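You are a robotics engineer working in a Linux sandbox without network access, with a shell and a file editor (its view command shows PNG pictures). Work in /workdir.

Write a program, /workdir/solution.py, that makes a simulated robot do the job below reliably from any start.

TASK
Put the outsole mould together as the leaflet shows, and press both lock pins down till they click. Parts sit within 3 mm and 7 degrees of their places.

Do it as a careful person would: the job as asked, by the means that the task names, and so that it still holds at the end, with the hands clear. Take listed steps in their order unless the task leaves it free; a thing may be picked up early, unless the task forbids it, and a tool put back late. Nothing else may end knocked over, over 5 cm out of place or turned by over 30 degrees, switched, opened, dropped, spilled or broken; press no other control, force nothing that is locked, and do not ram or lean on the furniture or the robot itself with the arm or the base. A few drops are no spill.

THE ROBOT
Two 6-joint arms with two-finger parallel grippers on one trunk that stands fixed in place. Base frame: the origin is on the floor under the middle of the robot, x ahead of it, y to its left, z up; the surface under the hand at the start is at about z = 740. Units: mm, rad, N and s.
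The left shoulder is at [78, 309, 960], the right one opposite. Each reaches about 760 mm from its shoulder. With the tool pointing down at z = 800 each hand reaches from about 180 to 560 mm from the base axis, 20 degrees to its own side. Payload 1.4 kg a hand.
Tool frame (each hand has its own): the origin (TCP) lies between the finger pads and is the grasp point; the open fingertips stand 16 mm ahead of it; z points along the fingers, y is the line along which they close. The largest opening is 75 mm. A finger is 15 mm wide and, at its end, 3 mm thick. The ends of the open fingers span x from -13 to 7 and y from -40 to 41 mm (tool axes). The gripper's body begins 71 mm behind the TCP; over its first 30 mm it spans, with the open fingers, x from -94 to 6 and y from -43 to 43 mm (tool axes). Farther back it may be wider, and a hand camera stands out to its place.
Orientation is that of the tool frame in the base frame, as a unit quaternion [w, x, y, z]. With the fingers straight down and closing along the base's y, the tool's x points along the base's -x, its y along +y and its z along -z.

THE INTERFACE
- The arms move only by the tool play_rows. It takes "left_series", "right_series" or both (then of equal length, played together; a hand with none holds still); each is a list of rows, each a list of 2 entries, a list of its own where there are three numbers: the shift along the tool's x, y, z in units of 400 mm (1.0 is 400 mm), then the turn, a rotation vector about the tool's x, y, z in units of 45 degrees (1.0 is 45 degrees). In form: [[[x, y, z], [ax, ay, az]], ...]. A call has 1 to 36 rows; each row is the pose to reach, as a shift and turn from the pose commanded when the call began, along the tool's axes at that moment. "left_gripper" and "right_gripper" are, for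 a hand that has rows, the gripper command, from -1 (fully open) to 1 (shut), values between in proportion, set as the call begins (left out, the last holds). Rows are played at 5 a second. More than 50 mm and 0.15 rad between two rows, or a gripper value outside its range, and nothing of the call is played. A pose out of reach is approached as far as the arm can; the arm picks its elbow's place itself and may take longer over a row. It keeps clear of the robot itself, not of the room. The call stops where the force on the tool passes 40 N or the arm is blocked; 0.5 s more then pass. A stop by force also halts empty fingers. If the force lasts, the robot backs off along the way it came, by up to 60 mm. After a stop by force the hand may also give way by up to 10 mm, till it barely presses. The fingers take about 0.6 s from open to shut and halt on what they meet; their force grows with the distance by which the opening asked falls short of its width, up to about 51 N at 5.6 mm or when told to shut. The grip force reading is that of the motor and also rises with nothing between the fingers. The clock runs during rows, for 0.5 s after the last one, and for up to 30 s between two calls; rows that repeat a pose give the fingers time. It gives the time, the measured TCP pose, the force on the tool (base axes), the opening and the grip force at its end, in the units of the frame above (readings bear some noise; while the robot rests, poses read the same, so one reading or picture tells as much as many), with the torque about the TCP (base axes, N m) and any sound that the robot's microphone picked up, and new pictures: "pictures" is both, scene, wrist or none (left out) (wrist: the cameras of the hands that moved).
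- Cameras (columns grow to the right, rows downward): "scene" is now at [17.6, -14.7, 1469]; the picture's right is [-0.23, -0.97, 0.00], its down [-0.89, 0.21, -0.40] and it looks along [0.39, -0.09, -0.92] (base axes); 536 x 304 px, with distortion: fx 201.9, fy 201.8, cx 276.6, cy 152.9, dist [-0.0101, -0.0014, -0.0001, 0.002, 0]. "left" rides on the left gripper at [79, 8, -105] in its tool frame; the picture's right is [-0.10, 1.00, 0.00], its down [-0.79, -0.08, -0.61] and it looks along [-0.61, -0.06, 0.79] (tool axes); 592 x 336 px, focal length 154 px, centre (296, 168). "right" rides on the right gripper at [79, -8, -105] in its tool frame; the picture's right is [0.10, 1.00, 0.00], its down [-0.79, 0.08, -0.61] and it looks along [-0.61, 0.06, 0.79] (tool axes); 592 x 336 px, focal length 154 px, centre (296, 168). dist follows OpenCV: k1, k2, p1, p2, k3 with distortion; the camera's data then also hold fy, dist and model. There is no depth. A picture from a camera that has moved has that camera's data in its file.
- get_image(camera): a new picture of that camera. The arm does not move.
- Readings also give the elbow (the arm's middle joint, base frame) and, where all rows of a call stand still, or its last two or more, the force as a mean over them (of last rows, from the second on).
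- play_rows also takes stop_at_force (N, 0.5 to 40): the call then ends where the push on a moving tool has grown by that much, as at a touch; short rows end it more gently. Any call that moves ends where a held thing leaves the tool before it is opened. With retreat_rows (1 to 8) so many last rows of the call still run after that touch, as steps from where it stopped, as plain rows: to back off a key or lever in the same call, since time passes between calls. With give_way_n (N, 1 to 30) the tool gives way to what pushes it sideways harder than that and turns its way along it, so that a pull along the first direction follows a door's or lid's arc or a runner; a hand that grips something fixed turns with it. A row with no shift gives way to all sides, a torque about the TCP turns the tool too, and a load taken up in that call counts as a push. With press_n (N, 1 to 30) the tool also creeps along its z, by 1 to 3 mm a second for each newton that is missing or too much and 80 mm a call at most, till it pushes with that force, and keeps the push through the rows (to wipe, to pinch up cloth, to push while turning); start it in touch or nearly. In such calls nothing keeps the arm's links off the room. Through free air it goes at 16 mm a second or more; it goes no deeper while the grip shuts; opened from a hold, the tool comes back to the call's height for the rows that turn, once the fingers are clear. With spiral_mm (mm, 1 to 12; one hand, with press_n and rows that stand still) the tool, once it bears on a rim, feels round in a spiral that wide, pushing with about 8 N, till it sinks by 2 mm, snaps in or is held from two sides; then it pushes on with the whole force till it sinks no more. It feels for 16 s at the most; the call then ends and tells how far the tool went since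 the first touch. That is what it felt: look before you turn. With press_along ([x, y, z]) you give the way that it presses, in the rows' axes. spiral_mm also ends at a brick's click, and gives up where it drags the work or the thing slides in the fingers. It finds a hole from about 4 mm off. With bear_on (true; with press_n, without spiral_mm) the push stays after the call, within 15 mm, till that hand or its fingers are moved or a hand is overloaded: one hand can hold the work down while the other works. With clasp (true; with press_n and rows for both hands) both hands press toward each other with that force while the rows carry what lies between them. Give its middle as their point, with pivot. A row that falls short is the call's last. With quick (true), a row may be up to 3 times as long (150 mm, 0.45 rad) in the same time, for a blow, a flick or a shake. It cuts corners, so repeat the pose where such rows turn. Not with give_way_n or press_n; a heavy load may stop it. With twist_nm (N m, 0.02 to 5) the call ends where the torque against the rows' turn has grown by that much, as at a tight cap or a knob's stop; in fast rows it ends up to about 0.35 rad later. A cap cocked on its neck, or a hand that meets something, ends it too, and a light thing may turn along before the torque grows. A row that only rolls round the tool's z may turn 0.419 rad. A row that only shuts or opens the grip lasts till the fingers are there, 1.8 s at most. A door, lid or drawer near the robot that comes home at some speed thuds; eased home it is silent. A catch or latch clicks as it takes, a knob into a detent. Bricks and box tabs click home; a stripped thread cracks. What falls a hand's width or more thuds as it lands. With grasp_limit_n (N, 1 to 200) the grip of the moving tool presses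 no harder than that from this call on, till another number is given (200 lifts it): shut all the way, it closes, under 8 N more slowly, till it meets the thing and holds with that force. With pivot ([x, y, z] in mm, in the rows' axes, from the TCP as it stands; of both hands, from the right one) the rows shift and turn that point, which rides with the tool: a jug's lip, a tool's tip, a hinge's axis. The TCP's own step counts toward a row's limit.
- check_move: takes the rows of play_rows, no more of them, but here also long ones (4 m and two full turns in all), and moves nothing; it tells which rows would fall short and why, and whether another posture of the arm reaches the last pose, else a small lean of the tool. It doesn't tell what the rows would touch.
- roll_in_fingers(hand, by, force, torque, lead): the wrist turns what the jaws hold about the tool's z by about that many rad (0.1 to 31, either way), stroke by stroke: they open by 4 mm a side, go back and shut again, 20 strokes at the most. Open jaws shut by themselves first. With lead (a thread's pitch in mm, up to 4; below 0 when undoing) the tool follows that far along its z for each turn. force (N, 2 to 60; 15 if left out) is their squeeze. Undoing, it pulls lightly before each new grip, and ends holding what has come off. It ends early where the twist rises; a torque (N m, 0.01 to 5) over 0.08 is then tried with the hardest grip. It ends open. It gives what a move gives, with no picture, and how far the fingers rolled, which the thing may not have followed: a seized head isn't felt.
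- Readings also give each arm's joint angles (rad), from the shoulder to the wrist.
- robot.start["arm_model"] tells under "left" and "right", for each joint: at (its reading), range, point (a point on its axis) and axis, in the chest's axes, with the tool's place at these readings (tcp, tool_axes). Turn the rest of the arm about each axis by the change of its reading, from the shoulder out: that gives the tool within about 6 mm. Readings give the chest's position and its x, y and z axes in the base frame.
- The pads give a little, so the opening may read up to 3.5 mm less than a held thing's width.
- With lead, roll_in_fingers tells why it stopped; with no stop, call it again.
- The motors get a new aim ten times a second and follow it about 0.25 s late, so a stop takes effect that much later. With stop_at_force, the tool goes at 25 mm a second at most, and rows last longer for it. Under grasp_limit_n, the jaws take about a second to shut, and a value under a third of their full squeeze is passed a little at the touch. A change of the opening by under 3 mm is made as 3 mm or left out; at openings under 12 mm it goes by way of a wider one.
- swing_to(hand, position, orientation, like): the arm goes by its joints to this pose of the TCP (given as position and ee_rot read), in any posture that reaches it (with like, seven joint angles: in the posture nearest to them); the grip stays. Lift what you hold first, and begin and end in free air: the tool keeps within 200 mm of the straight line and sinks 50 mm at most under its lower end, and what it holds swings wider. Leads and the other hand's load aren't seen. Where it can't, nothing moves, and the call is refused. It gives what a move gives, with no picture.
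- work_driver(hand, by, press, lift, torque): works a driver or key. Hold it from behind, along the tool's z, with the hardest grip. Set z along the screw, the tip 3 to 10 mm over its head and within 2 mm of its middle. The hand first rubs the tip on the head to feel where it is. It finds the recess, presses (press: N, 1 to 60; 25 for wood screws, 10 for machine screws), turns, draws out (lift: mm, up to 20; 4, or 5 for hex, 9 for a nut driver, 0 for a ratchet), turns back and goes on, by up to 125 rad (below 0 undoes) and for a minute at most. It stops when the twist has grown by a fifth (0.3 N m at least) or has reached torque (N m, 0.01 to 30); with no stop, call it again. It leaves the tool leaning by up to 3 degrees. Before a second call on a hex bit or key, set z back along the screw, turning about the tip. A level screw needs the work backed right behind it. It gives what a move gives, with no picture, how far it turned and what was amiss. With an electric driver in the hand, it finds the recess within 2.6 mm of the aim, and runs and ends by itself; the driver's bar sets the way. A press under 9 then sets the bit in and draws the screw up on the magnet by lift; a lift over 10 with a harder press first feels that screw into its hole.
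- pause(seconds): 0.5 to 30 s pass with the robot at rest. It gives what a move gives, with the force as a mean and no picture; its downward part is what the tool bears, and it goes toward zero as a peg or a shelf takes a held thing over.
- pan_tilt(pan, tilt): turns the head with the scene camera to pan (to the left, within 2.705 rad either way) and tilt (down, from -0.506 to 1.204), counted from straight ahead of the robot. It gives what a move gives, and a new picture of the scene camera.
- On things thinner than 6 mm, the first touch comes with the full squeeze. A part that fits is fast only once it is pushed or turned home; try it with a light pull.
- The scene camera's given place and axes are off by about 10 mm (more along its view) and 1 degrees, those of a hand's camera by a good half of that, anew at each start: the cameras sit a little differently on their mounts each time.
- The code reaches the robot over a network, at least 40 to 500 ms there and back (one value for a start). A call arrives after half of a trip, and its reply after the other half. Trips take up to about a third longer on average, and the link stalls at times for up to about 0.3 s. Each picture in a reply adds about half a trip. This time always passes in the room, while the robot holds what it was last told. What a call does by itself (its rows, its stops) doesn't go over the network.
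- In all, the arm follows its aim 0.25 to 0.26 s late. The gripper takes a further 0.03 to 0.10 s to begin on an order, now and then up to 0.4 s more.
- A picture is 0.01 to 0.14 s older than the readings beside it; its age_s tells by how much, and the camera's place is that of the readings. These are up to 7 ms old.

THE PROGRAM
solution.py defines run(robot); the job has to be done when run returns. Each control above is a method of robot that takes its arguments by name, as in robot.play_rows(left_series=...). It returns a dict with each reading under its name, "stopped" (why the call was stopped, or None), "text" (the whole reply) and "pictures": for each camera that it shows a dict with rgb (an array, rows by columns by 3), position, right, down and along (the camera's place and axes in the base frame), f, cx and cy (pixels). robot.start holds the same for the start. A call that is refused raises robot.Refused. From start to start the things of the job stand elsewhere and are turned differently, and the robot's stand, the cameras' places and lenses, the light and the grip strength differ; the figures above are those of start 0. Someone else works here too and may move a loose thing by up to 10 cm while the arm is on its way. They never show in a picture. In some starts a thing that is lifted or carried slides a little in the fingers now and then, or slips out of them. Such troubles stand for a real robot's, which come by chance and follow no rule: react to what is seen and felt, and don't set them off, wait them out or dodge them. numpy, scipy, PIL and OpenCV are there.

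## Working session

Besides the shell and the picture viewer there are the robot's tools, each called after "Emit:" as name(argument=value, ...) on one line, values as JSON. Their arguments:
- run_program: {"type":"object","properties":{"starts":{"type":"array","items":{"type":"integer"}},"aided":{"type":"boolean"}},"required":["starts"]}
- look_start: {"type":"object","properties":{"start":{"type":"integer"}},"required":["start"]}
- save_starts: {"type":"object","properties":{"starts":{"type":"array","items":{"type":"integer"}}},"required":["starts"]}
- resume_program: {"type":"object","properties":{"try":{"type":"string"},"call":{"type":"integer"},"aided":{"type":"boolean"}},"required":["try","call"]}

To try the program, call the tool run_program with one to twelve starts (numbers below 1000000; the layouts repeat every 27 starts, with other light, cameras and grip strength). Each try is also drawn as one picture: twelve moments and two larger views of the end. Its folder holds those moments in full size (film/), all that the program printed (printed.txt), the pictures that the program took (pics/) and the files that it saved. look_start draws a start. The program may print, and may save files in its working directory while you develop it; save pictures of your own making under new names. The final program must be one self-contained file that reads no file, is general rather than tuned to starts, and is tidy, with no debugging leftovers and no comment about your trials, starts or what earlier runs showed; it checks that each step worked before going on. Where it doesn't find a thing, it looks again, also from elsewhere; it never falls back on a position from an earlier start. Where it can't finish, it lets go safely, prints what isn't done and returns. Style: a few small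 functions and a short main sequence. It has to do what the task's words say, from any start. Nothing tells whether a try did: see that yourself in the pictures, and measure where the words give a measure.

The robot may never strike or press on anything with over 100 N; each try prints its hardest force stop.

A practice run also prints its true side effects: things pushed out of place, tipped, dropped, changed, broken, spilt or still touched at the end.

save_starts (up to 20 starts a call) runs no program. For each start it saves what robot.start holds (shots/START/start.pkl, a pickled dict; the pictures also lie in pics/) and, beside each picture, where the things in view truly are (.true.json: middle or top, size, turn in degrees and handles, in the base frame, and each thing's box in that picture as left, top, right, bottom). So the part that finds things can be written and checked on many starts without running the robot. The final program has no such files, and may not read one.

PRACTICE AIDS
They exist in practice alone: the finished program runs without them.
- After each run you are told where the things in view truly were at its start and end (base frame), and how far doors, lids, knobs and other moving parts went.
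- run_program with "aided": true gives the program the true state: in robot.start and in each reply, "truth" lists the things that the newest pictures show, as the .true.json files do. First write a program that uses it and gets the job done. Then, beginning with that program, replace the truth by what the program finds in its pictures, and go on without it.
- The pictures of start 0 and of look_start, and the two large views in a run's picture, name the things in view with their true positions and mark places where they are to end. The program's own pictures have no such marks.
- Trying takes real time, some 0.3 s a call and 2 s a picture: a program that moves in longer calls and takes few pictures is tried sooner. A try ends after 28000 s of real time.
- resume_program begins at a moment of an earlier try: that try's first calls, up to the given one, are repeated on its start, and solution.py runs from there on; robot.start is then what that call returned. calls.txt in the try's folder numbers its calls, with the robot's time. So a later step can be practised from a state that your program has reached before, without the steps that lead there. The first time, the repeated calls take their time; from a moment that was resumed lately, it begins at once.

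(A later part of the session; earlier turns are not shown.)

View /workdir/v/a.png

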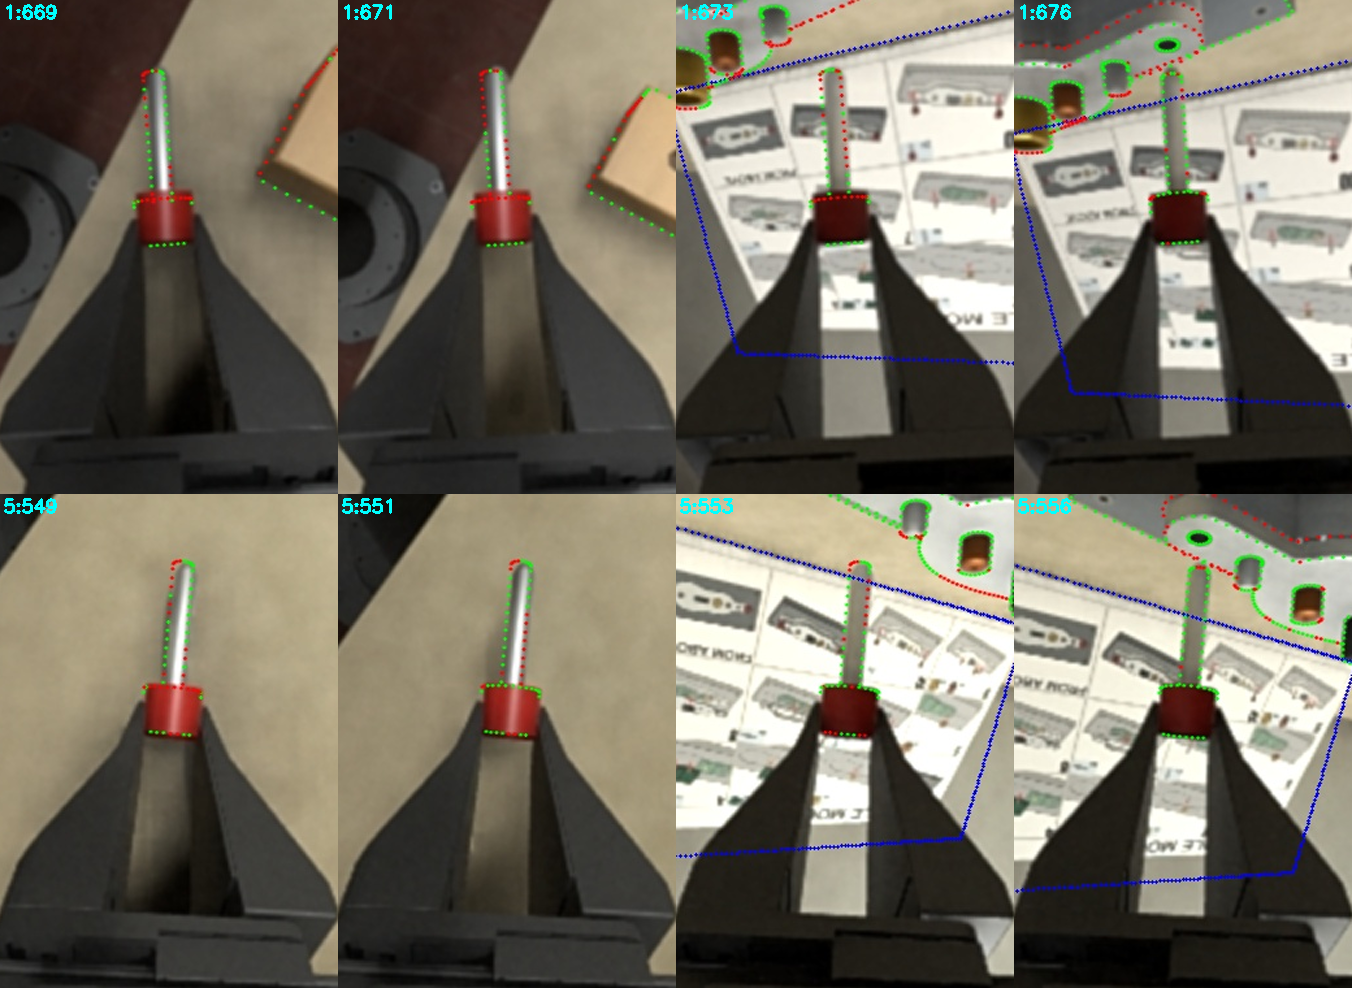

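```bash
cd /workdir && wc -l src/*.py && cat src/80_skills.py
```

```text
  153 src/10_geometry.py
  176 src/20_shapes.py
  194 src/30_vision.py
  273 src/40_filter.py
  168 src/50_arm.py
  236 src/60_cell.py
  145 src/70_plan.py
  406 src/80_skills.py
   29 src/90_main.py
 1780 total


# ---------------------------------------------------------------- picking and fitting

# A seat is a place on another part. The part meets it entry mm higher up. half is half the width of
# what goes in, or below zero that of a hole which goes over a peg. Along x, apart points away from a
# neighbour, and snug to the end of the pocket against which the part is to lie. A lock pin's place is
# where its lock stops it until it is pressed.
Seat = collections.namedtuple('Seat', 'name on place entry half apart snug', defaults=(0, 0))
SEATS = [
    Seat('stamp', 'base', (STAMP_X, 0, 15.5), 7.5, 5.6),
    Seat('arch', 'base', (np.mean(PLATE_X['arch']), 0, POCKET_FLOOR), 13.5, -6.8),
    Seat('heel', 'base', (np.mean(PLATE_X['heel']), 0, POCKET_FLOOR), 5, 22, -1, -1),
    Seat('ball', 'base', (np.mean(PLATE_X['ball']), 0, POCKET_FLOOR), 5, 28, 1),
    Seat('toe', 'base', (np.mean(PLATE_X['toe']), 0, POCKET_FLOOR), 5, 28, 1, 1),
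    Seat('filler', 'heel', (0, 0, 16), 8, -3.2, 0, -1),
    Seat('guide pin', 'base', (GUIDE_X, 0, 12), 16, 4.9),
    Seat('guide pin', 'base', (-GUIDE_X, 0, 12), 16, 4.9),
    Seat('frame', 'base', (0, 0, BASE_TOP), 40, -5.6),
    Seat('lid', 'base', (0, 0, 50), 18, -5.6),
    Seat('vent', 'lid', (VENT_X[1], 0, 0.5), 7.5, 3.1),
    Seat('vent', 'lid', (VENT_X[0], 0, 0.5), 7.5, 3.1),
    Seat('bush', 'lid', (BUSH_X, 0, 0.5), 7.5, 4.8),
    Seat('lock pin', 'lid', (LOCK_X, 0, -15), 23, 3.4),
    Seat('lock pin', 'lid', (-LOCK_X, 0, -15), 23, 3.4)]
LOCKED_TIP = 16
ALONG_X, ALONG_Y = np.eye(3)[:2]
AT_GRIP = np.array([0.5, 0.4, 0.3, 0.7 * DEG, 0.7 * DEG, 2 * DEG])
IN_HAND = np.array([0.1, 0.1, 0.1, 0.3 * DEG, 0.1 * DEG, 0.2 * DEG])
AT_RELEASE = np.array([1.5, 1.5, 2, 2.5 * DEG, 2.5 * DEG, 1.5 * DEG])
IN_SEAT = np.array([0.6, 0.6, 0.2, 0.003, 0.003, 0.006])
IN_PLAY = np.array([1, 1, 0.1, 0.002, 0.002, 0.008])
PUSH = 3.5


def entering(seat, goal, way, lean, shift):
    """The pose of a part that leans towards a way with its low edge at the seat's mouth, shifted from there."""
    pivot = goal[:3, 3] + seat.half * way + seat.entry * UP
    return pose(pivot + shift, rotation(np.cross(UP, way) * lean)) @ pose(-pivot) @ raised(goal, seat.entry)


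def view_line(tool):
    """The level direction in which the hand's camera looks."""
    return unit(np.cross(tool[:3, 1], UP))


def clicked(sounds):
    return 'snap' in sounds or 'click' in sounds


class Fitter(Cell):
    """Picks parts up and fits them."""

    def __init__(self, robot):
        super().__init__(robot)
        self.fitted, self.locked, self.origin = {}, set(), None

    def place_of(self, seat):
        return self.named(seat.on)[0].pose @ pose(seat.place)

    def goal_of(self, seat, stance):
        return pose(self.place_of(seat)[:3, 3], stance[:3, :3])

    def loosen(self):
        """Allows for the play that the lid, with all that is in it, has on the guide pins."""
        for seat, thing in self.fitted.items():
            if 'lid' in (seat.name, seat.on):
                self.doubt(thing, IN_PLAY)

    def home_in(self, arm, target, tolerance, looks=3):
        """Moves and looks until the tool stands this near to the pose that target gives."""
        def miss():
            return norm(twist_between(arm.tool(), target())[:3] * (1, 1, 0.4))

        for _ in range(looks):
            for _ in range(4):
                arm.glide(target())
                if miss() < tolerance or miss() > 9:
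                    break
            self.look(arm)
            if miss() < tolerance + 0.5:
                break
        if miss() > 6:
            raise Trouble(f'something is in the way of the {arm.name} hand')

    def pick(self, thing, hold):
        arm, turn = hold.arm, inverse(thing.pose) @ hold.start

        def tool(height):
            return raised(thing.pose @ turn @ hold.grip, height)

        self.travel(arm, tool(35), hold.opening)
        if self.look(arm).shares[thing] < 0.4:
            self.suspects.add(thing)
            raise Trouble(f'the {thing.name} is not where it was')
        self.home_in(arm, lambda: tool(18), 1.5)
        self.home_in(arm, lambda: tool(0), 1.2, 2)
        arm.grip(0)
        if abs(arm.width + 1 - hold.width) > 4 or arm.width < EMPTY:
            arm.grip(max(arm.width + 10, hold.opening))
            self.doubt(thing, AT_RELEASE)
            raise Trouble(f'the {thing.name} is not between the fingers')
        thing.pose = self.origin = thing.pose @ turn
        self.hand_over(thing, arm)
        off = thing.pose @ hold.grip
        thing.pose = pose((0, -off[1, 3], 0)) @ thing.pose
        self.doubt(thing, AT_GRIP * (1 + 6 * norm(turn[:2, 2])))
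        self.look(arm)
        arm.glide(raised(arm.tool(), 30))
        self.check_load(arm)

    def check_load(self, arm):
        """Sees whether the held part has slid down or swung between the pads."""
        view, thing = self.picture(arm), arm.load
        slide = np.r_[0.4 * arm.tool()[2, :3], 0, 0, 0]
        swing = carried_twist(pose((0, 0, 10)), thing.pose) @ (0, 0, 0, 0, 0.5 * DEG, 0)
        slip = np.c_[slide, swing, np.diag(IN_HAND)]
        self.doubt(thing, slip)
        share = self.look(arm, view).shares[thing]
        for scale in (4, 12) if 0 <= share < 0.75 else ():
            before = self.covariance.copy()
            self.doubt(thing, scale * slip)
            if self.observe(view, [thing], least=max(0.6, share + 0.2))[1]:
                break
            self.covariance = before

    def ways_in(self, arm, seat, goal):
        """The directions in which the held part may be drawn into its seat, each with its lean; the best first.

        Where the seat is round they lie along the camera's view, in which places are least well known.
        """
        grip, found = inverse(arm.load.pose), []
        line = view_line(goal @ grip) if seat.name in (*ROUND, 'arch') else ALONG_Y

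        def cost(way, lean):
            tools = np.array([entering(seat, goal, way, lean, way * along - 2 * UP) @ grip for along in (-8, 3)])
            return arm.strain(tools).max() - 5 * min(hand_clearance(tools, {arm.width}, self.standing()), 0)

        full = math.copysign(min(12 * DEG, 1.75 / abs(seat.half)), seat.half)
        for way in (line, -line):
            found.append(min(((cost(way, full * share) + 12 * (1 - share), way, full * share) for share in (1, 0.7, 0.4)),
                             key=lambda option: option[0]))
        found.sort(key=lambda option: option[0])
        return [option[1:] for option in found if option[0] <= found[0][0] + 8]

    def hover(self, arm, tool):
        """Brings the held part close over its seat; tool gives the pose for a height over the seat's mouth."""
        self.loosen()
        if norm(twist_between(arm.tool(), tool(12))[:2]) > 25:
            self.travel(arm, tool(28))
            self.check_load(arm)
        arm.glide(tool(13))
        arm.settle_aim()
        self.check_load(arm)
        self.home_in(arm, lambda: tool(3), 1, 2)

    def feel_in(self, arm, seat, stance, way, lean, aside):
        """Leans the held part, draws its low edge over the seat until it catches, and rights it."""
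        back, apart = -min(abs(seat.half) + 3.5, 8), seat.apart * ALONG_X

        def tool(along, up, leaning=1, gap=0):
            shift = way * along + np.cross(UP, way) * aside + UP * up + apart * gap
            return entering(seat, self.goal_of(seat, stance), way, lean * leaning, shift) @ inverse(arm.load.pose)

        self.hover(arm, lambda up: tool(back, up, gap=4))
        down, drag = -PUSH * UP - 1.5 * apart, 0.6 * PUSH * way
        arm.urge([(tool(back, 2), -apart, 2 + 2 * abs(seat.apart)), (tool(back, -1), down, 3), (tool(3, -2), down + drag, 12)])
        arm.urge([(arm.tool(), down + drag, 1), (tool(0, -3, 0), down + 0.5 * drag, 5), (tool(0, -5, 0), -PUSH * UP, 3)])

    def sink(self, arm, seat, goal):
        """Pushes the held part down into its seat, rocking it where it sticks; tells whether it went in."""
        thing = arm.load

        def offset():
            return thing.where()[:3, 3] - goal[:3, 3]

        def tool(shift, turn=0):
            return pose(shift) @ goal @ pose(axes=rot_z(turn)) @ inverse(thing.pose)

        for _ in range(8):
            height = offset()[2]
            if norm(offset()[:2]) > 6 or height < 0.5:
                break
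            arm.urge([(arm.tool(), -PUSH * UP, 1), (tool(UP * max(height - 12, -2)), -PUSH * UP, 6)])
            if offset()[2] > max(height - 3, 1):
                height = offset()[2]
                arm.urge([(tool(1.5 * way + UP * (height - 1), way[0] * DEG), 2.5 * (way - UP), 4)
                          for way in (ALONG_Y, -ALONG_Y, ALONG_X, -ALONG_X)] + [(tool(UP * (height - 3)), -PUSH * UP, 4)])
                if offset()[2] > height - 3:
                    break
        arm.settle_aim()
        self.doubt(thing, IN_HAND)
        self.look(arm)
        return norm(offset()[:2]) < 6 and offset()[2] < max(seat.entry - 10, seat.entry / 2)

    def insert(self, arm, seat, stance):
        for (way, lean), aside in zip(itertools.cycle(self.ways_in(arm, seat, stance)), (0, 0, 1.5, -1.5, -1.5, 1.5)):
            self.feel_in(arm, seat, stance, way, lean, aside * (not seat.apart))
            if self.sink(arm, seat, self.goal_of(seat, stance)):
                if seat.snug:
                    arm.urge([(arm.tool(), 0 * UP, 1), (pose(3 * seat.snug * ALONG_X) @ arm.tool(), seat.snug * ALONG_X, 4)])
                    arm.settle_aim()
                return
            arm.glide(raised(arm.tool(), self.place_of(seat)[2, 3] + seat.entry + 8 - arm.load.where()[2, 3]))
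        raise Trouble(f'the {seat.name} does not go in')

    def thread(self, arm, seat, stance):
        """Tries spot after spot with the upright lock pin until its round tip drops into the lid."""
        pin, line = arm.load, view_line(stance @ inverse(arm.load.pose))

        def tool(spot, up):
            return pose((*spot[:2], LID_TOP + up), stance[:3, :3]) @ inverse(pin.pose)

        for along, aside in ((-1, 0), (-4, 0), (2, 0), (-2, 2), (-2, -2), (-7, 0), (5, 0), (1, 2), (1, -2), (-1, 0)):
            shift = along * line + aside * np.cross(UP, line)
            self.hover(arm, lambda up: tool(self.place_of(seat)[:3, 3] + shift, up))
            touch = tool(self.place_of(seat)[:3, 3] + shift, -2.5)
            arm.urge([(touch, 0 * UP, 5), (touch, -PUSH * UP, 4), (touch, -PUSH * UP, 2)])
            arm.settle_aim()
            if pin.where()[2, 3] < LID_TOP - 6.5:
                return self.catch(arm, seat, tool, line)
            arm.glide(raised(arm.tool(), 9))
        raise Trouble('the lock pin does not go in')

    def catch(self, arm, seat, tool, line):
        """Feels for the middle of the lid's play with the lock pin, and lowers it there till its lock takes it.

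        A lock that takes its pin off centre jerks the lid, which throws the vents out.
        """
        pin, middle = arm.load, np.array([*seat.place[:2], 0.0])
        for _ in range(3):
            arm.creep(tool(pin.where()[:3, 3], -9), pin.pose[:3, 3], 1)
            for _ in range(2):
                ends = []
                for side in (line, -line):
                    arm.urge([(tool(middle + 3 * side, -9), 2.5 * side, rows) for rows in (5, 1)])
                    ends.append(moved(pin.where(), 4 * UP))
                middle += line * (line @ (np.mean(ends, 0) - middle))
            arm.creep(tool(middle + line, -9), pin.pose[:3, 3], 0.5)
            arm.urge([(tool(middle, -16), 0 * UP, 5), (tool(middle, -22), -PUSH * UP, 6)])
            arm.urge([(tool(middle, -24), -force * UP, rows) for force, rows in ((PUSH, 1), (7, 4), (7, 2))])
            arm.settle_aim()
            if pin.where()[2, 3] > self.place_of(seat)[2, 3] - 6:
                break

    def put_down(self, arm, where):
        def tool(height):
            return raised(where, height) @ inverse(arm.load.pose)

        self.travel(arm, tool(20))
        arm.settle_aim()
        self.check_load(arm)
        arm.urge([(tool(0), np.zeros(3), 5), (tool(-1.5), -1.5 * UP, 3)])
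        arm.settle_aim()

    def release(self, arm):
        thing = arm.load
        self.hand_over(thing, None)
        arm.grip(min(arm.width + 8, OPEN))
        self.doubt(thing, AT_RELEASE)
        arm.glide(raised(arm.tool(), 30))
        arm.settle_aim()
        if 0 <= self.look(arm).shares[thing] < 0.3:
            self.fallen.add(thing.name)
            self.suspects.add(thing)

    def recover(self):
        """Gets the working hand empty and clear after a step that failed."""
        arm, thing = self.arm, self.arm.load
        arm.read(arm.robot.pause(seconds=1))
        if thing and arm.width < EMPTY:
            self.hand_over(thing, None)
            self.fallen.add(thing.name)
            self.forget(thing)
        arm.settle_aim()
        arm.glide(raised(arm.tool(), max(110 - arm.tool()[2, 3], 10)))
        if arm.load:
            rest = pose(axes=thing.where()[:3, :3])
            rest = pose(axes=rot_z(heading(rest))) if rest[2, 2] > 0.8 else rest
            spots = list(free_spots(self, thing, raised(rest, -moved(rest, thing.corners)[:, 2].min())))
            spots = [self.origin] if moved(self.origin, thing.corners)[:, 2].min() < 5 else spots
            if not spots:
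                raise Trouble(f'there is no room to put the {thing.name} down')
            self.put_down(arm, min(spots, key=lambda where: arm.strain(where @ inverse(thing.pose))))
            self.release(arm)

    def plan(self, thing, seat):
        """The hold for the next leg of a part's way to a seat; a like seat or the table may serve for a new grip."""
        start, goal = Site(self, thing, thing.pose), Site(self, thing, self.place_of(seat), seat)
        hold = first_hold(start, [], goal)
        if not hold or hold.cost > 12:
            twins = [Site(self, thing, self.place_of(twin), twin) for twin in SEATS if twin.name == seat.name
                     and twin is not seat and twin not in self.fitted and seat.name in RACK_SEATS]
            hold = first_hold(start, twins, goal)
            if not hold or seat.name not in RACK_SEATS:
                rest = rests(thing.name)[-1 if thing.name in RACK_SEATS else 0]
                hold = first_hold(start, [Site(self, thing, where) for where in free_spots(self, thing, rest)], goal)
        if not hold:
            raise Trouble(f'no hand can take the {thing.name}')
        return hold

    def is_seated(self, thing, seat):
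        """Looks from above, too, to tell whether a part lies in its seat."""
        self.loosen()
        share = self.look_at(moved(thing.pose, UP * thing.prisms[0].top), 130 + thing.extent[0] / 2).shares[thing]
        twist = twist_between(self.place_of(seat), thing.pose)
        turned = thing.name not in ROUND and abs(twist[5]) > 6 * DEG
        wide, high = (5, 11) if thing.name == 'lock pin' else (3.2, 2.2)
        return share > 0.2 and norm(twist[:2]) < wide and twist[2] < high and thing.pose[2, 2] > math.cos(6 * DEG) and not turned

    def press(self, pin):
        """Presses a lock pin with the shut fingertips, harder and harder; tells whether it is home."""
        def tool(axes, tip):
            top = moved(pin.pose, UP * pin.prisms[0].top)
            return pose((*top[:2], tip + pin.prisms[0].top) - axes @ FINGERTIP, axes)

        options = [(arm, hand_axes(math.atan2(*(pin.pose[:3, 3] - arm.root()[:3, 3])[1::-1]), pitch * DEG), pitch)
                   for arm in self.arms for pitch in range(10, 50, 5)]
        arm, axes, _ = min(options, key=lambda option: option[0].strain(tool(option[1], 50)) + option[2] / 5)
        self.travel(arm, tool(axes, pin.pose[2, 3] + 20), 0)
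        arm.settle_aim()
        self.look(arm)
        self.home_in(arm, lambda: tool(axes, pin.pose[2, 3] + 5), 1)
        arm.heard, touch, force = '', tool(axes, pin.pose[2, 3] - 1), 0
        with contextlib.suppress(Trouble):
            arm.urge([(touch, 0 * UP, 5)])
            while force < 50 and not clicked(arm.heard):
                touch = raised(touch, arm.tool()[2, 3] - touch[2, 3])
                arm.urge([(touch, -force * UP, 1), (touch, -(force + 4) * UP, 4)])
                force += 4
            arm.urge([(touch, -force * UP, 1), (arm.tool(), 0 * UP, 1 + force // 3)])
        arm.settle_aim()
        arm.glide(tool(axes, 55))
        if clicked(arm.heard):
            pin.pose = raised(pin.pose, LOCKED_TIP - pin.pose[2, 3])
        self.doubt(pin, np.array([0.5, 0.5, 4, 0.02, 0.02, 0]))
        self.look(arm)
        return clicked(arm.heard) or pin.pose[2, 3] < LOCKED_TIP + 2

    def loose(self, names):
        return [thing for thing in self.things if thing.name in names and thing not in self.fitted.values()]

    def locate(self, seat):
        """Finds the part for a seat afresh, as it may have been moved or mistaken for a like one."""
        def nearest():
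            return min(self.loose([seat.name]), key=lambda thing: norm(thing.pose[:2, 3] - self.place_of(seat)[:2, 3]))

        doubtful = self.suspects | ({nearest()} if self.loose([seat.name]) else set())
        for thing in self.loose([seat.name for seat in SEATS]):
            on_table = moved(thing.pose, thing.corners)[:, 2].min() < 5
            if thing in doubtful and on_table or thing in self.suspects and thing.name in self.fallen:
                self.forget(thing)
        self.survey(self.missing)
        for _ in range(3):
            self.survey([seat.name])
            if self.loose([seat.name]):
                return nearest()
            for thing in self.loose(LOOSE['green'] if seat.name in LOOSE['green'] else []):
                self.forget(thing)
        raise Trouble(f'the {seat.name} is not to be found')

    def bring(self, seat):
        """Takes the part for a seat there, or one leg of the way."""
        thing = self.locate(seat)
        hold = self.plan(thing, seat)
        self.pick(thing, hold)
        if hold.seat:
            (self.thread if seat.name == 'lock pin' else self.insert)(hold.arm, hold.seat, hold.goal)
        else:
            self.put_down(hold.arm, hold.goal)
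        self.release(hold.arm)
        if hold.seat is seat and self.is_seated(thing, seat):
            self.fitted[seat] = thing
            if seat.name != 'lock pin':
                thing.pose = self.place_of(seat)
                self.doubt(thing, IN_SEAT, afresh=True)

    def fit(self, seat):
        for _ in range(8):
            try:
                self.bring(seat)
            except Trouble:
                self.recover()
            if seat in self.fitted:
                return
        raise Trouble(f'the {seat.name} is not in its place')

    def mend(self):
        """Looks whether the parts in the lid are still there, and puts back any that was shaken out."""
        for seat in SEATS:
            if seat.on == 'lid' and seat.name != 'lock pin':
                thing = self.fitted[seat]
                self.doubt(thing, AT_RELEASE)
                if not (self.is_seated(thing, seat) or self.is_seated(thing, seat)):
                    self.fallen.add(thing.name)
                    self.forget(self.fitted.pop(seat))
                    self.fit(seat)

    def lock(self, seat):
        for _ in range(3):
            try:
                if self.press(self.fitted[seat]):
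                    return self.locked.add(seat)
            except Trouble:
                self.recover()
        raise Trouble('a lock pin does not click')
```

```bash
cd /workdir && cat src/10_geometry.py src/20_shapes.py src/90_main.py
```

```text
"""Assembles the outsole mould as its leaflet shows and presses both lock pins home.

All places are in the mould's frame: the origin lies on the table under the middle of the base,
x runs from heel to toe, y away from the robot and z up. Units are mm and rad.

The hand cameras are the only measure of place. Known shapes are fitted to the edges in every
picture, and one Kalman filter keeps both the parts' poses and the errors of each arm.
"""
import collections
import contextlib
import functools
import itertools
import math

import cv2
import numpy as np
from scipy.interpolate import CubicSpline
from scipy.spatial.transform import Rotation

DEG = math.pi / 180
UP = np.array([0.0, 0.0, 1.0])
norm = np.linalg.norm


class Trouble(Exception):
    """A step did not work."""


# ---------------------------------------------------------------- geometry

def rot_x(a):
    c, s = math.cos(a), math.sin(a)
    return np.array([[1, 0, 0], [0, c, -s], [0, s, c]])


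def rot_y(a):
    c, s = math.cos(a), math.sin(a)
    return np.array([[c, 0, s], [0, 1, 0], [-s, 0, c]])


def rot_z(a):
    c, s = math.cos(a), math.sin(a)
    return np.array([[c, -s, 0], [s, c, 0], [0, 0, 1]])


def rotation(vector):
    return cv2.Rodrigues(np.array(vector, float))[0]


def rotation_vector(matrix):
    return Rotation.from_matrix(matrix).as_rotvec()


def pose(place=(0, 0, 0), axes=np.eye(3)):
    matrix = np.eye(4)
    matrix[:3, :3], matrix[:3, 3] = axes, place
    return matrix


def inverse(matrix):
    return pose(-matrix[:3, :3].T @ matrix[:3, 3], matrix[:3, :3].T)


def moved(matrix, points):
    return np.asarray(points) @ matrix[:3, :3].T + matrix[:3, 3]


def nudged(matrix, twist):
    """The pose shifted by twist[:3] and turned about its own origin by twist[3:]."""
    return pose(matrix[:3, 3] + twist[:3], rotation(twist[3:]) @ matrix[:3, :3])


def twist_between(start, end):
    return np.r_[end[:3, 3] - start[:3, 3], rotation_vector(end[:3, :3] @ start[:3, :3].T)]


def carried_twist(frame, other):
    """The matrix that gives the twist of another frame which rides on the first."""
    matrix = np.eye(6)
    matrix[:3, 3:] = np.cross(np.eye(3), other[:3, 3] - frame[:3, 3]).T
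    return matrix


def raised(matrix, height):
    return pose(UP * height) @ matrix


def heading(matrix, axis=0):
    return math.atan2(matrix[1, axis], matrix[0, axis])


def wrapped(angle):
    return (angle + math.pi) % (2 * math.pi) - math.pi


def unit(vectors):
    return vectors / np.maximum(norm(vectors, axis=-1, keepdims=True), 1e-9)


def hand_axes(yaw, pitch):
    """Fingers down, closing level, and leaning by pitch towards the heading yaw."""
    return rot_z(yaw) @ rot_y(-pitch) @ np.diag([-1.0, 1.0, -1.0])


# ---------------------------------------------------------------- arm kinematics

JOINTS = [(rot_z, 2, (20, 0, 0)), (rot_y, 1, (0, 0, 264)), (rot_y, 1, (245, 0, 60)),
          (rot_y, 1, (74, 0, 0)), (rot_z, 2, (35.3, 0, 0)), (rot_x, 0, (131, 0, -44))]
FLANGE = rot_y(90 * DEG)
JOINT_LOW = np.array([-1.5, -0.3, -1.15, -1.535, -1.535, -2.059])
JOINT_HIGH = np.array([1.5, 2.059, 1.483, 1.535, 1.535, 2.059])


def chain(angles):
    """The tool's pose from the shoulder, and each joint's axis and a point on it."""
    place, axes, pivots, spindles = np.zeros(3), np.eye(3), [], []
    for angle, (turn, axis, link) in zip(angles, JOINTS):
        pivots.append(place)
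        spindles.append(axes[:, axis])
        axes = axes @ turn(angle)
        place = place + axes @ link
    return pose(place, axes @ FLANGE), np.array(spindles), np.array(pivots)


def jacobian(angles):
    tool, spindles, pivots = chain(angles)
    return np.vstack([np.cross(spindles, tool[:3, 3] - pivots).T, spindles.T])


def joint_angles(tools):
    """The joint angles for tool poses given from the shoulder; the arm is stretched if they are too far."""
    x, y, up = np.moveaxis(tools[..., :3, 3] - tools[..., :3, :3] @ (44, 0, 166.3), -1, 0)
    swing, axes = np.arctan2(y, x), tools[..., :3, :3] @ FLANGE.T
    cos, sin = np.cos(swing)[..., None], np.sin(swing)[..., None]
    ahead, across = cos * axes[..., 0, :] + sin * axes[..., 1, :], cos * axes[..., 1, :] - sin * axes[..., 0, :]
    dip = np.arctan2(-axes[..., 2, 0], ahead[..., 0])
    out, up = np.hypot(x, y) - 20 - 74 * np.cos(dip), up + 74 * np.sin(dip)
    forearm = math.hypot(245, 60)
    cosine = (out ** 2 + up ** 2 - 264 ** 2 - forearm ** 2) / (2 * 264 * forearm)
    bend = np.arccos(np.clip(cosine, -1, 1))
    shoulder = np.arctan2(out, up) - np.arctan2(forearm * np.sin(bend), 264 + forearm * cosine)
    elbow = bend - math.atan2(245, 60)
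    return np.stack([swing, shoulder, elbow, dip - shoulder - elbow, np.arcsin(np.clip(across[..., 0], -1, 1)),
                     np.arctan2(-across[..., 2], across[..., 1])], -1)


def gravity_torques(angles):
    """Roughly what the arm's own weight asks of each joint, in N m."""
    tool, spindles, pivots = chain(angles)
    centres = np.vstack([(pivots[1:4] + pivots[2:5]) / 2, pivots[4], moved(tool, (-35, 0, -90))])
    weights = np.array([14.4, 9.6, 4.6, 3.9, 7.8])[:, None] * -UP / 1000
    return np.array([0] + [np.cross(centres[j - 1:] - pivots[j], weights[j - 1:]).sum(0) @ spindles[j]
                           for j in range(1, 6)])


# ---------------------------------------------------------------- shapes

def circle(radius, x=0.0, y=0.0):
    angles = np.linspace(0, 2 * math.pi, int(12 + 1.5 * radius), endpoint=False)
    radius /= math.cos(angles[1] / 2)
    return np.c_[x + radius * np.cos(angles), y + radius * np.sin(angles)]


def rectangle(length, width, x=0.0, y=0.0):
    return np.array([[-1, -1], [1, -1], [1, 1], [-1, 1]]) * (length / 2, width / 2) + (x, y)


def subdivided(outline, step):
    ends = np.roll(outline, -1, 0)
    return np.vstack([np.linspace(a, b, int(norm(b - a) / step) + 1, endpoint=False)
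                      for a, b in zip(outline, ends)])


class Prism:
    """An upright slab: a counter-clockwise outline with holes, between two heights.

    tone names its colour, and shows tells whether its whole silhouette or only its top stands out.
    """

    def __init__(self, outline, bottom, top, tone, holes=(), shows='silhouette'):
        self.outline = subdivided(outline, 5)
        self.holes = [subdivided(hole[::-1], 5) for hole in holes]
        self.bottom, self.top, self.tone, self.shows = bottom, top, tone, shows
        self.corner = outline.min(0) - 4
        solid = np.zeros(np.ceil((outline.max(0) + 4 - self.corner) * 4).astype(int)[::-1], np.uint8)
        loops = [np.round((loop - self.corner) * 64).astype(np.int32) for loop in [outline, *holes]]
        cv2.fillPoly(solid, loops, 1, shift=4)
        self.volume = solid.sum() / 16 * (top - bottom)
        self.field = (cv2.distanceTransform(1 - solid, cv2.DIST_L2, 5)
                      - cv2.distanceTransform(solid, cv2.DIST_L2, 5)) / 4

    def distance(self, points):
        """How far the points lie outside the slab; below zero inside it."""
        cells = (points[..., :2] - self.corner) * 4
        inside = np.clip(cells, 0, np.array(self.field.shape[::-1]) - 1)
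        column, row = np.moveaxis(np.round(inside).astype(int), -1, 0)
        beside = self.field[row, column] + norm(cells - inside, axis=-1) / 4
        over = np.maximum(points[..., 2] - self.top, self.bottom - points[..., 2])
        return np.where(np.minimum(beside, over) > 0, np.hypot(beside, over), np.maximum(beside, over))

    def hides(self, points, eye):
        """Which of the points this slab hides from the eye."""
        rays = eye - points
        low = np.r_[self.outline.min(0), self.bottom]
        high = np.r_[self.outline.max(0), self.top]
        crossings = (np.array([low, high])[:, None] - points) / np.where(np.abs(rays) < 1e-6, 1e-6, rays)
        enter, leave = np.maximum(crossings.min(0).max(1), 0), np.minimum(crossings.max(0).min(1), 1)
        hidden = enter < leave
        steps = np.linspace(enter[hidden], leave[hidden], 14)[1:-1, :, None]
        hidden[hidden] = (self.distance(points[hidden] + steps * rays[hidden]) < -0.7).any(0)
        return hidden

    def edges(self, eye):
        """Points on the edges that the eye may see, with each edge's direction and outer side."""
        found = []
        for loop in [self.outline] + self.holes * int(eye[2] > self.top):
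            ends = np.roll(loop, -1, 0)
            middles, along = (loop + ends) / 2, np.c_[unit(ends - loop), np.zeros(len(loop))]
            outward = np.cross(along, UP)
            facing = ((eye[:2] - middles) * outward[:, :2]).sum(1) > 0
            top = np.hstack([middles, np.full((len(loop), 1), self.top), along, outward])
            if loop is not self.outline:
                found.append(np.c_[top, np.ones(len(top))])
                continue
            if self.shows == 'top':
                rim = top[np.full(len(top), eye[2] > self.top)]
            else:
                top[:, 8] = 1
                bottom = np.hstack([middles, np.full((len(loop), 1), self.bottom), along, outward - UP])
                corners = np.flatnonzero(facing != np.roll(facing, 1))
                sides = [[*loop[k], z, *UP, *(outward[k] + outward[k - 1])] for k in corners
                         for z in np.arange(self.bottom + 1.5, self.top - 1, 3)]
                rim = np.vstack([top[facing != (eye[2] > self.top)], bottom[facing != (eye[2] < self.bottom)],
                                 np.reshape(sides, (-1, 9))])
            found.append(np.c_[rim, np.zeros(len(rim))])
        return np.vstack(found)


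def corner_points(prisms):
    return np.vstack([np.c_[prism.outline, np.full(len(prism.outline), z)]
                      for prism in prisms for z in (prism.bottom, prism.top)])


SOLE = np.array([
    (-75.8, 0), (-74.5, -7.5), (-70, -14.7), (-61.7, -20), (-50, -22.2), (-35, -21.8), (-20, -21.2),
    (-5, -22.3), (10, -25.8), (25, -29.7), (38, -30.8), (50, -30), (60, -27), (70, -19), (74.7, -10.8),
    (75.8, -3.3), (74.7, 4), (70, 13), (60, 22), (50, 27), (40, 29.5), (30, 30.3), (18.3, 29.7),
    (5, 27.3), (-10, 24.3), (-25, 23), (-35, 22.4), (-45, 22.6), (-55, 21.8), (-63.3, 18.8), (-70, 14.2),
    (-74.2, 7.5)])


def sole(grown):
    """The pocket's outline, grown by a margin."""
    loop = np.vstack([SOLE, SOLE[0]])
    lengths = np.r_[0, np.cumsum(norm(np.diff(loop, axis=0), axis=1))]
    curve = CubicSpline(lengths, loop, bc_type='periodic')
    steps = np.linspace(0, lengths[-1], 110, endpoint=False)
    return curve(steps) + grown * unit(curve(steps, 1))[:, ::-1] * (1, -1)


def cut(outline, start, end):
    """The part of an outline between two values of x."""
    for limit, side in ((start, 1), (end, -1)):
        kept = []
        for a, b in zip(outline, np.roll(outline, -1, 0)):
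            if side * (a[0] - limit) >= 0:
                kept.append(a)
            if (a[0] - limit) * (b[0] - limit) < 0:
                kept.append(a + (b - a) * (limit - a[0]) / (b[0] - a[0]))
        outline = np.array(kept)
    return outline


def eared_sole():
    """The outline of frame and lid: the sole with an ear for the pins at each end."""
    rim, ear = sole(7.4), 12.6
    angles = np.linspace(-90, 90, 11) * DEG
    tip = np.c_[120 + ear * np.cos(angles), ear * np.sin(angles)]
    near = cut(rim[:, ::-1], -99, -ear)[:, ::-1]
    far = cut(rim[:, ::-1], ear, 99)[:, ::-1]
    near, far = np.roll(near, -near[:, 0].argmin(), 0), np.roll(far, -far[:, 0].argmax(), 0)
    return np.vstack([near, tip, far, -tip])


BASE_TOP, POCKET_FLOOR, LID_TOP, RACK_TOP = 28, 23, 58, 34
GUIDE_X, LOCK_X, STAMP_X, BUSH_X, VENT_X = 94.8, 119.9, -10.8, -36.5, (-66.8, 58)
PLATE_X = {'heel': (-75, -30.2), 'arch': (-29.3, 7.3), 'ball': (8.2, 41.6), 'toe': (42.5, 75)}
RACK_SEATS = {'vent': (-129, -95), 'bush': (-55,), 'guide pin': (79, 119)}


def plate(name, holes=()):
    outline = cut(sole(-0.9), *PLATE_X[name])
    return Prism(outline - (np.mean(PLATE_X[name]), 0), 0, 14, 'green', holes)


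PIN_HOLES = [circle(radius, side * x) for radius, x in ((5, GUIDE_X), (4, LOCK_X)) for side in (-1, 1)]
LID_HOLES = [circle(5.3, BUSH_X)] + [circle(3.6, x) for x in VENT_X]
SHAPES = {
    'base': [Prism(rectangle(300, 120), POCKET_FLOOR, BASE_TOP, 'pale', PIN_HOLES + [sole(0)], 'top'),
             Prism(rectangle(300, 120), 0, POCKET_FLOOR, None, PIN_HOLES + [circle(6.3, STAMP_X)])],
    'stamp': [Prism(circle(5.6), 0, 21, 'yellow')],
    'heel': [plate('heel'), Prism(circle(2.4), 16, 24, None), Prism(circle(5), 14, 16, None)],
    'arch': [plate('arch', [circle(6.8)])],
    'ball': [plate('ball')],
    'toe': [plate('toe')],
    'filler': [Prism(circle(12), 0, 10, 'brown', [circle(3.2)])],
    'frame': [Prism(eared_sole(), 0, 22, 'pale', PIN_HOLES + [sole(0)], 'top')],
    'lid': [Prism(eared_sole(), 0, 8, 'pale', PIN_HOLES + LID_HOLES, 'top'),
            Prism(rectangle(36, 12.5, 4.2), 8, 30, 'dark')],
    'rack': [Prism(rectangle(300, 36), 0, RACK_TOP, 'brown', [circle(4, -9), circle(4, 37)])],
    'leaflet foot': [Prism(rectangle(425, 16, y=8), 0, 0.1, 'paper', shows='top')],
    'leaflet': [Prism(rectangle(430, 290, y=145), -150, 0, None)],
    'robot': [Prism(rectangle(40, 1100, x=148), 0, 1000, None)],
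    'next workplace': [Prism(rectangle(200, 600), 0, 45, None)],
    'guide pin': [Prism(circle(4.9), 0, 55, 'steel')],
    'vent': [Prism(circle(6.5), 7, 19.5, 'copper'), Prism(circle(3.1), 0, 7, None)],
    'bush': [Prism(circle(12), 7, 25.5, 'yellow'), Prism(circle(4.8), 0, 7, None)],
    'lock pin': [Prism(circle(10), 45, 60, 'red'), Prism(circle(3.4), 2, 45, 'steel')],
}
SHAPES['stocked rack'] = SHAPES['rack'] + [Prism(circle(12, *RACK_SEATS['bush']), RACK_TOP, RACK_TOP + 18.5, 'yellow')]
ROUND = ('stamp', 'filler', 'guide pin', 'vent', 'bush', 'lock pin')


def rests(name):
    """The ways in which a part may lie on the table, with its most telling prism over the origin."""
    prisms = SHAPES[name]
    radius = prisms[0].outline[0, 0]
    lying = pose((-(prisms[0].bottom + prisms[0].top) / 2, 0, radius), rot_y(90 * DEG))
    return [pose()] * (name not in ('lock pin',)) + [lying] * (name in ROUND and name != 'filler')


# ---------------------------------------------------------------- the job

LOCKS = [seat for seat in SEATS if seat.name == 'lock pin']


def assemble(cell):
    cell.get_ready()
    for seat in SEATS:
        cell.fit(seat)
    cell.mend()
    for seat in LOCKS:
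        cell.lock(seat)
    cell.mend()


def run(robot):
    cell = Fitter(robot)
    try:
        assemble(cell)
    except Trouble as trouble:
        unfitted = [seat.name for seat in SEATS if seat not in cell.fitted]
        print(f'Not finished, as {trouble}. Not in place: {", ".join(unfitted) or "nothing"}. '
              f'Lock pins not pressed home: {len(LOCKS) - len(cell.locked)}.')
        with contextlib.suppress(Trouble):
            cell.recover()
    with contextlib.suppress(Trouble):
        cell.park(cell.arm)
```

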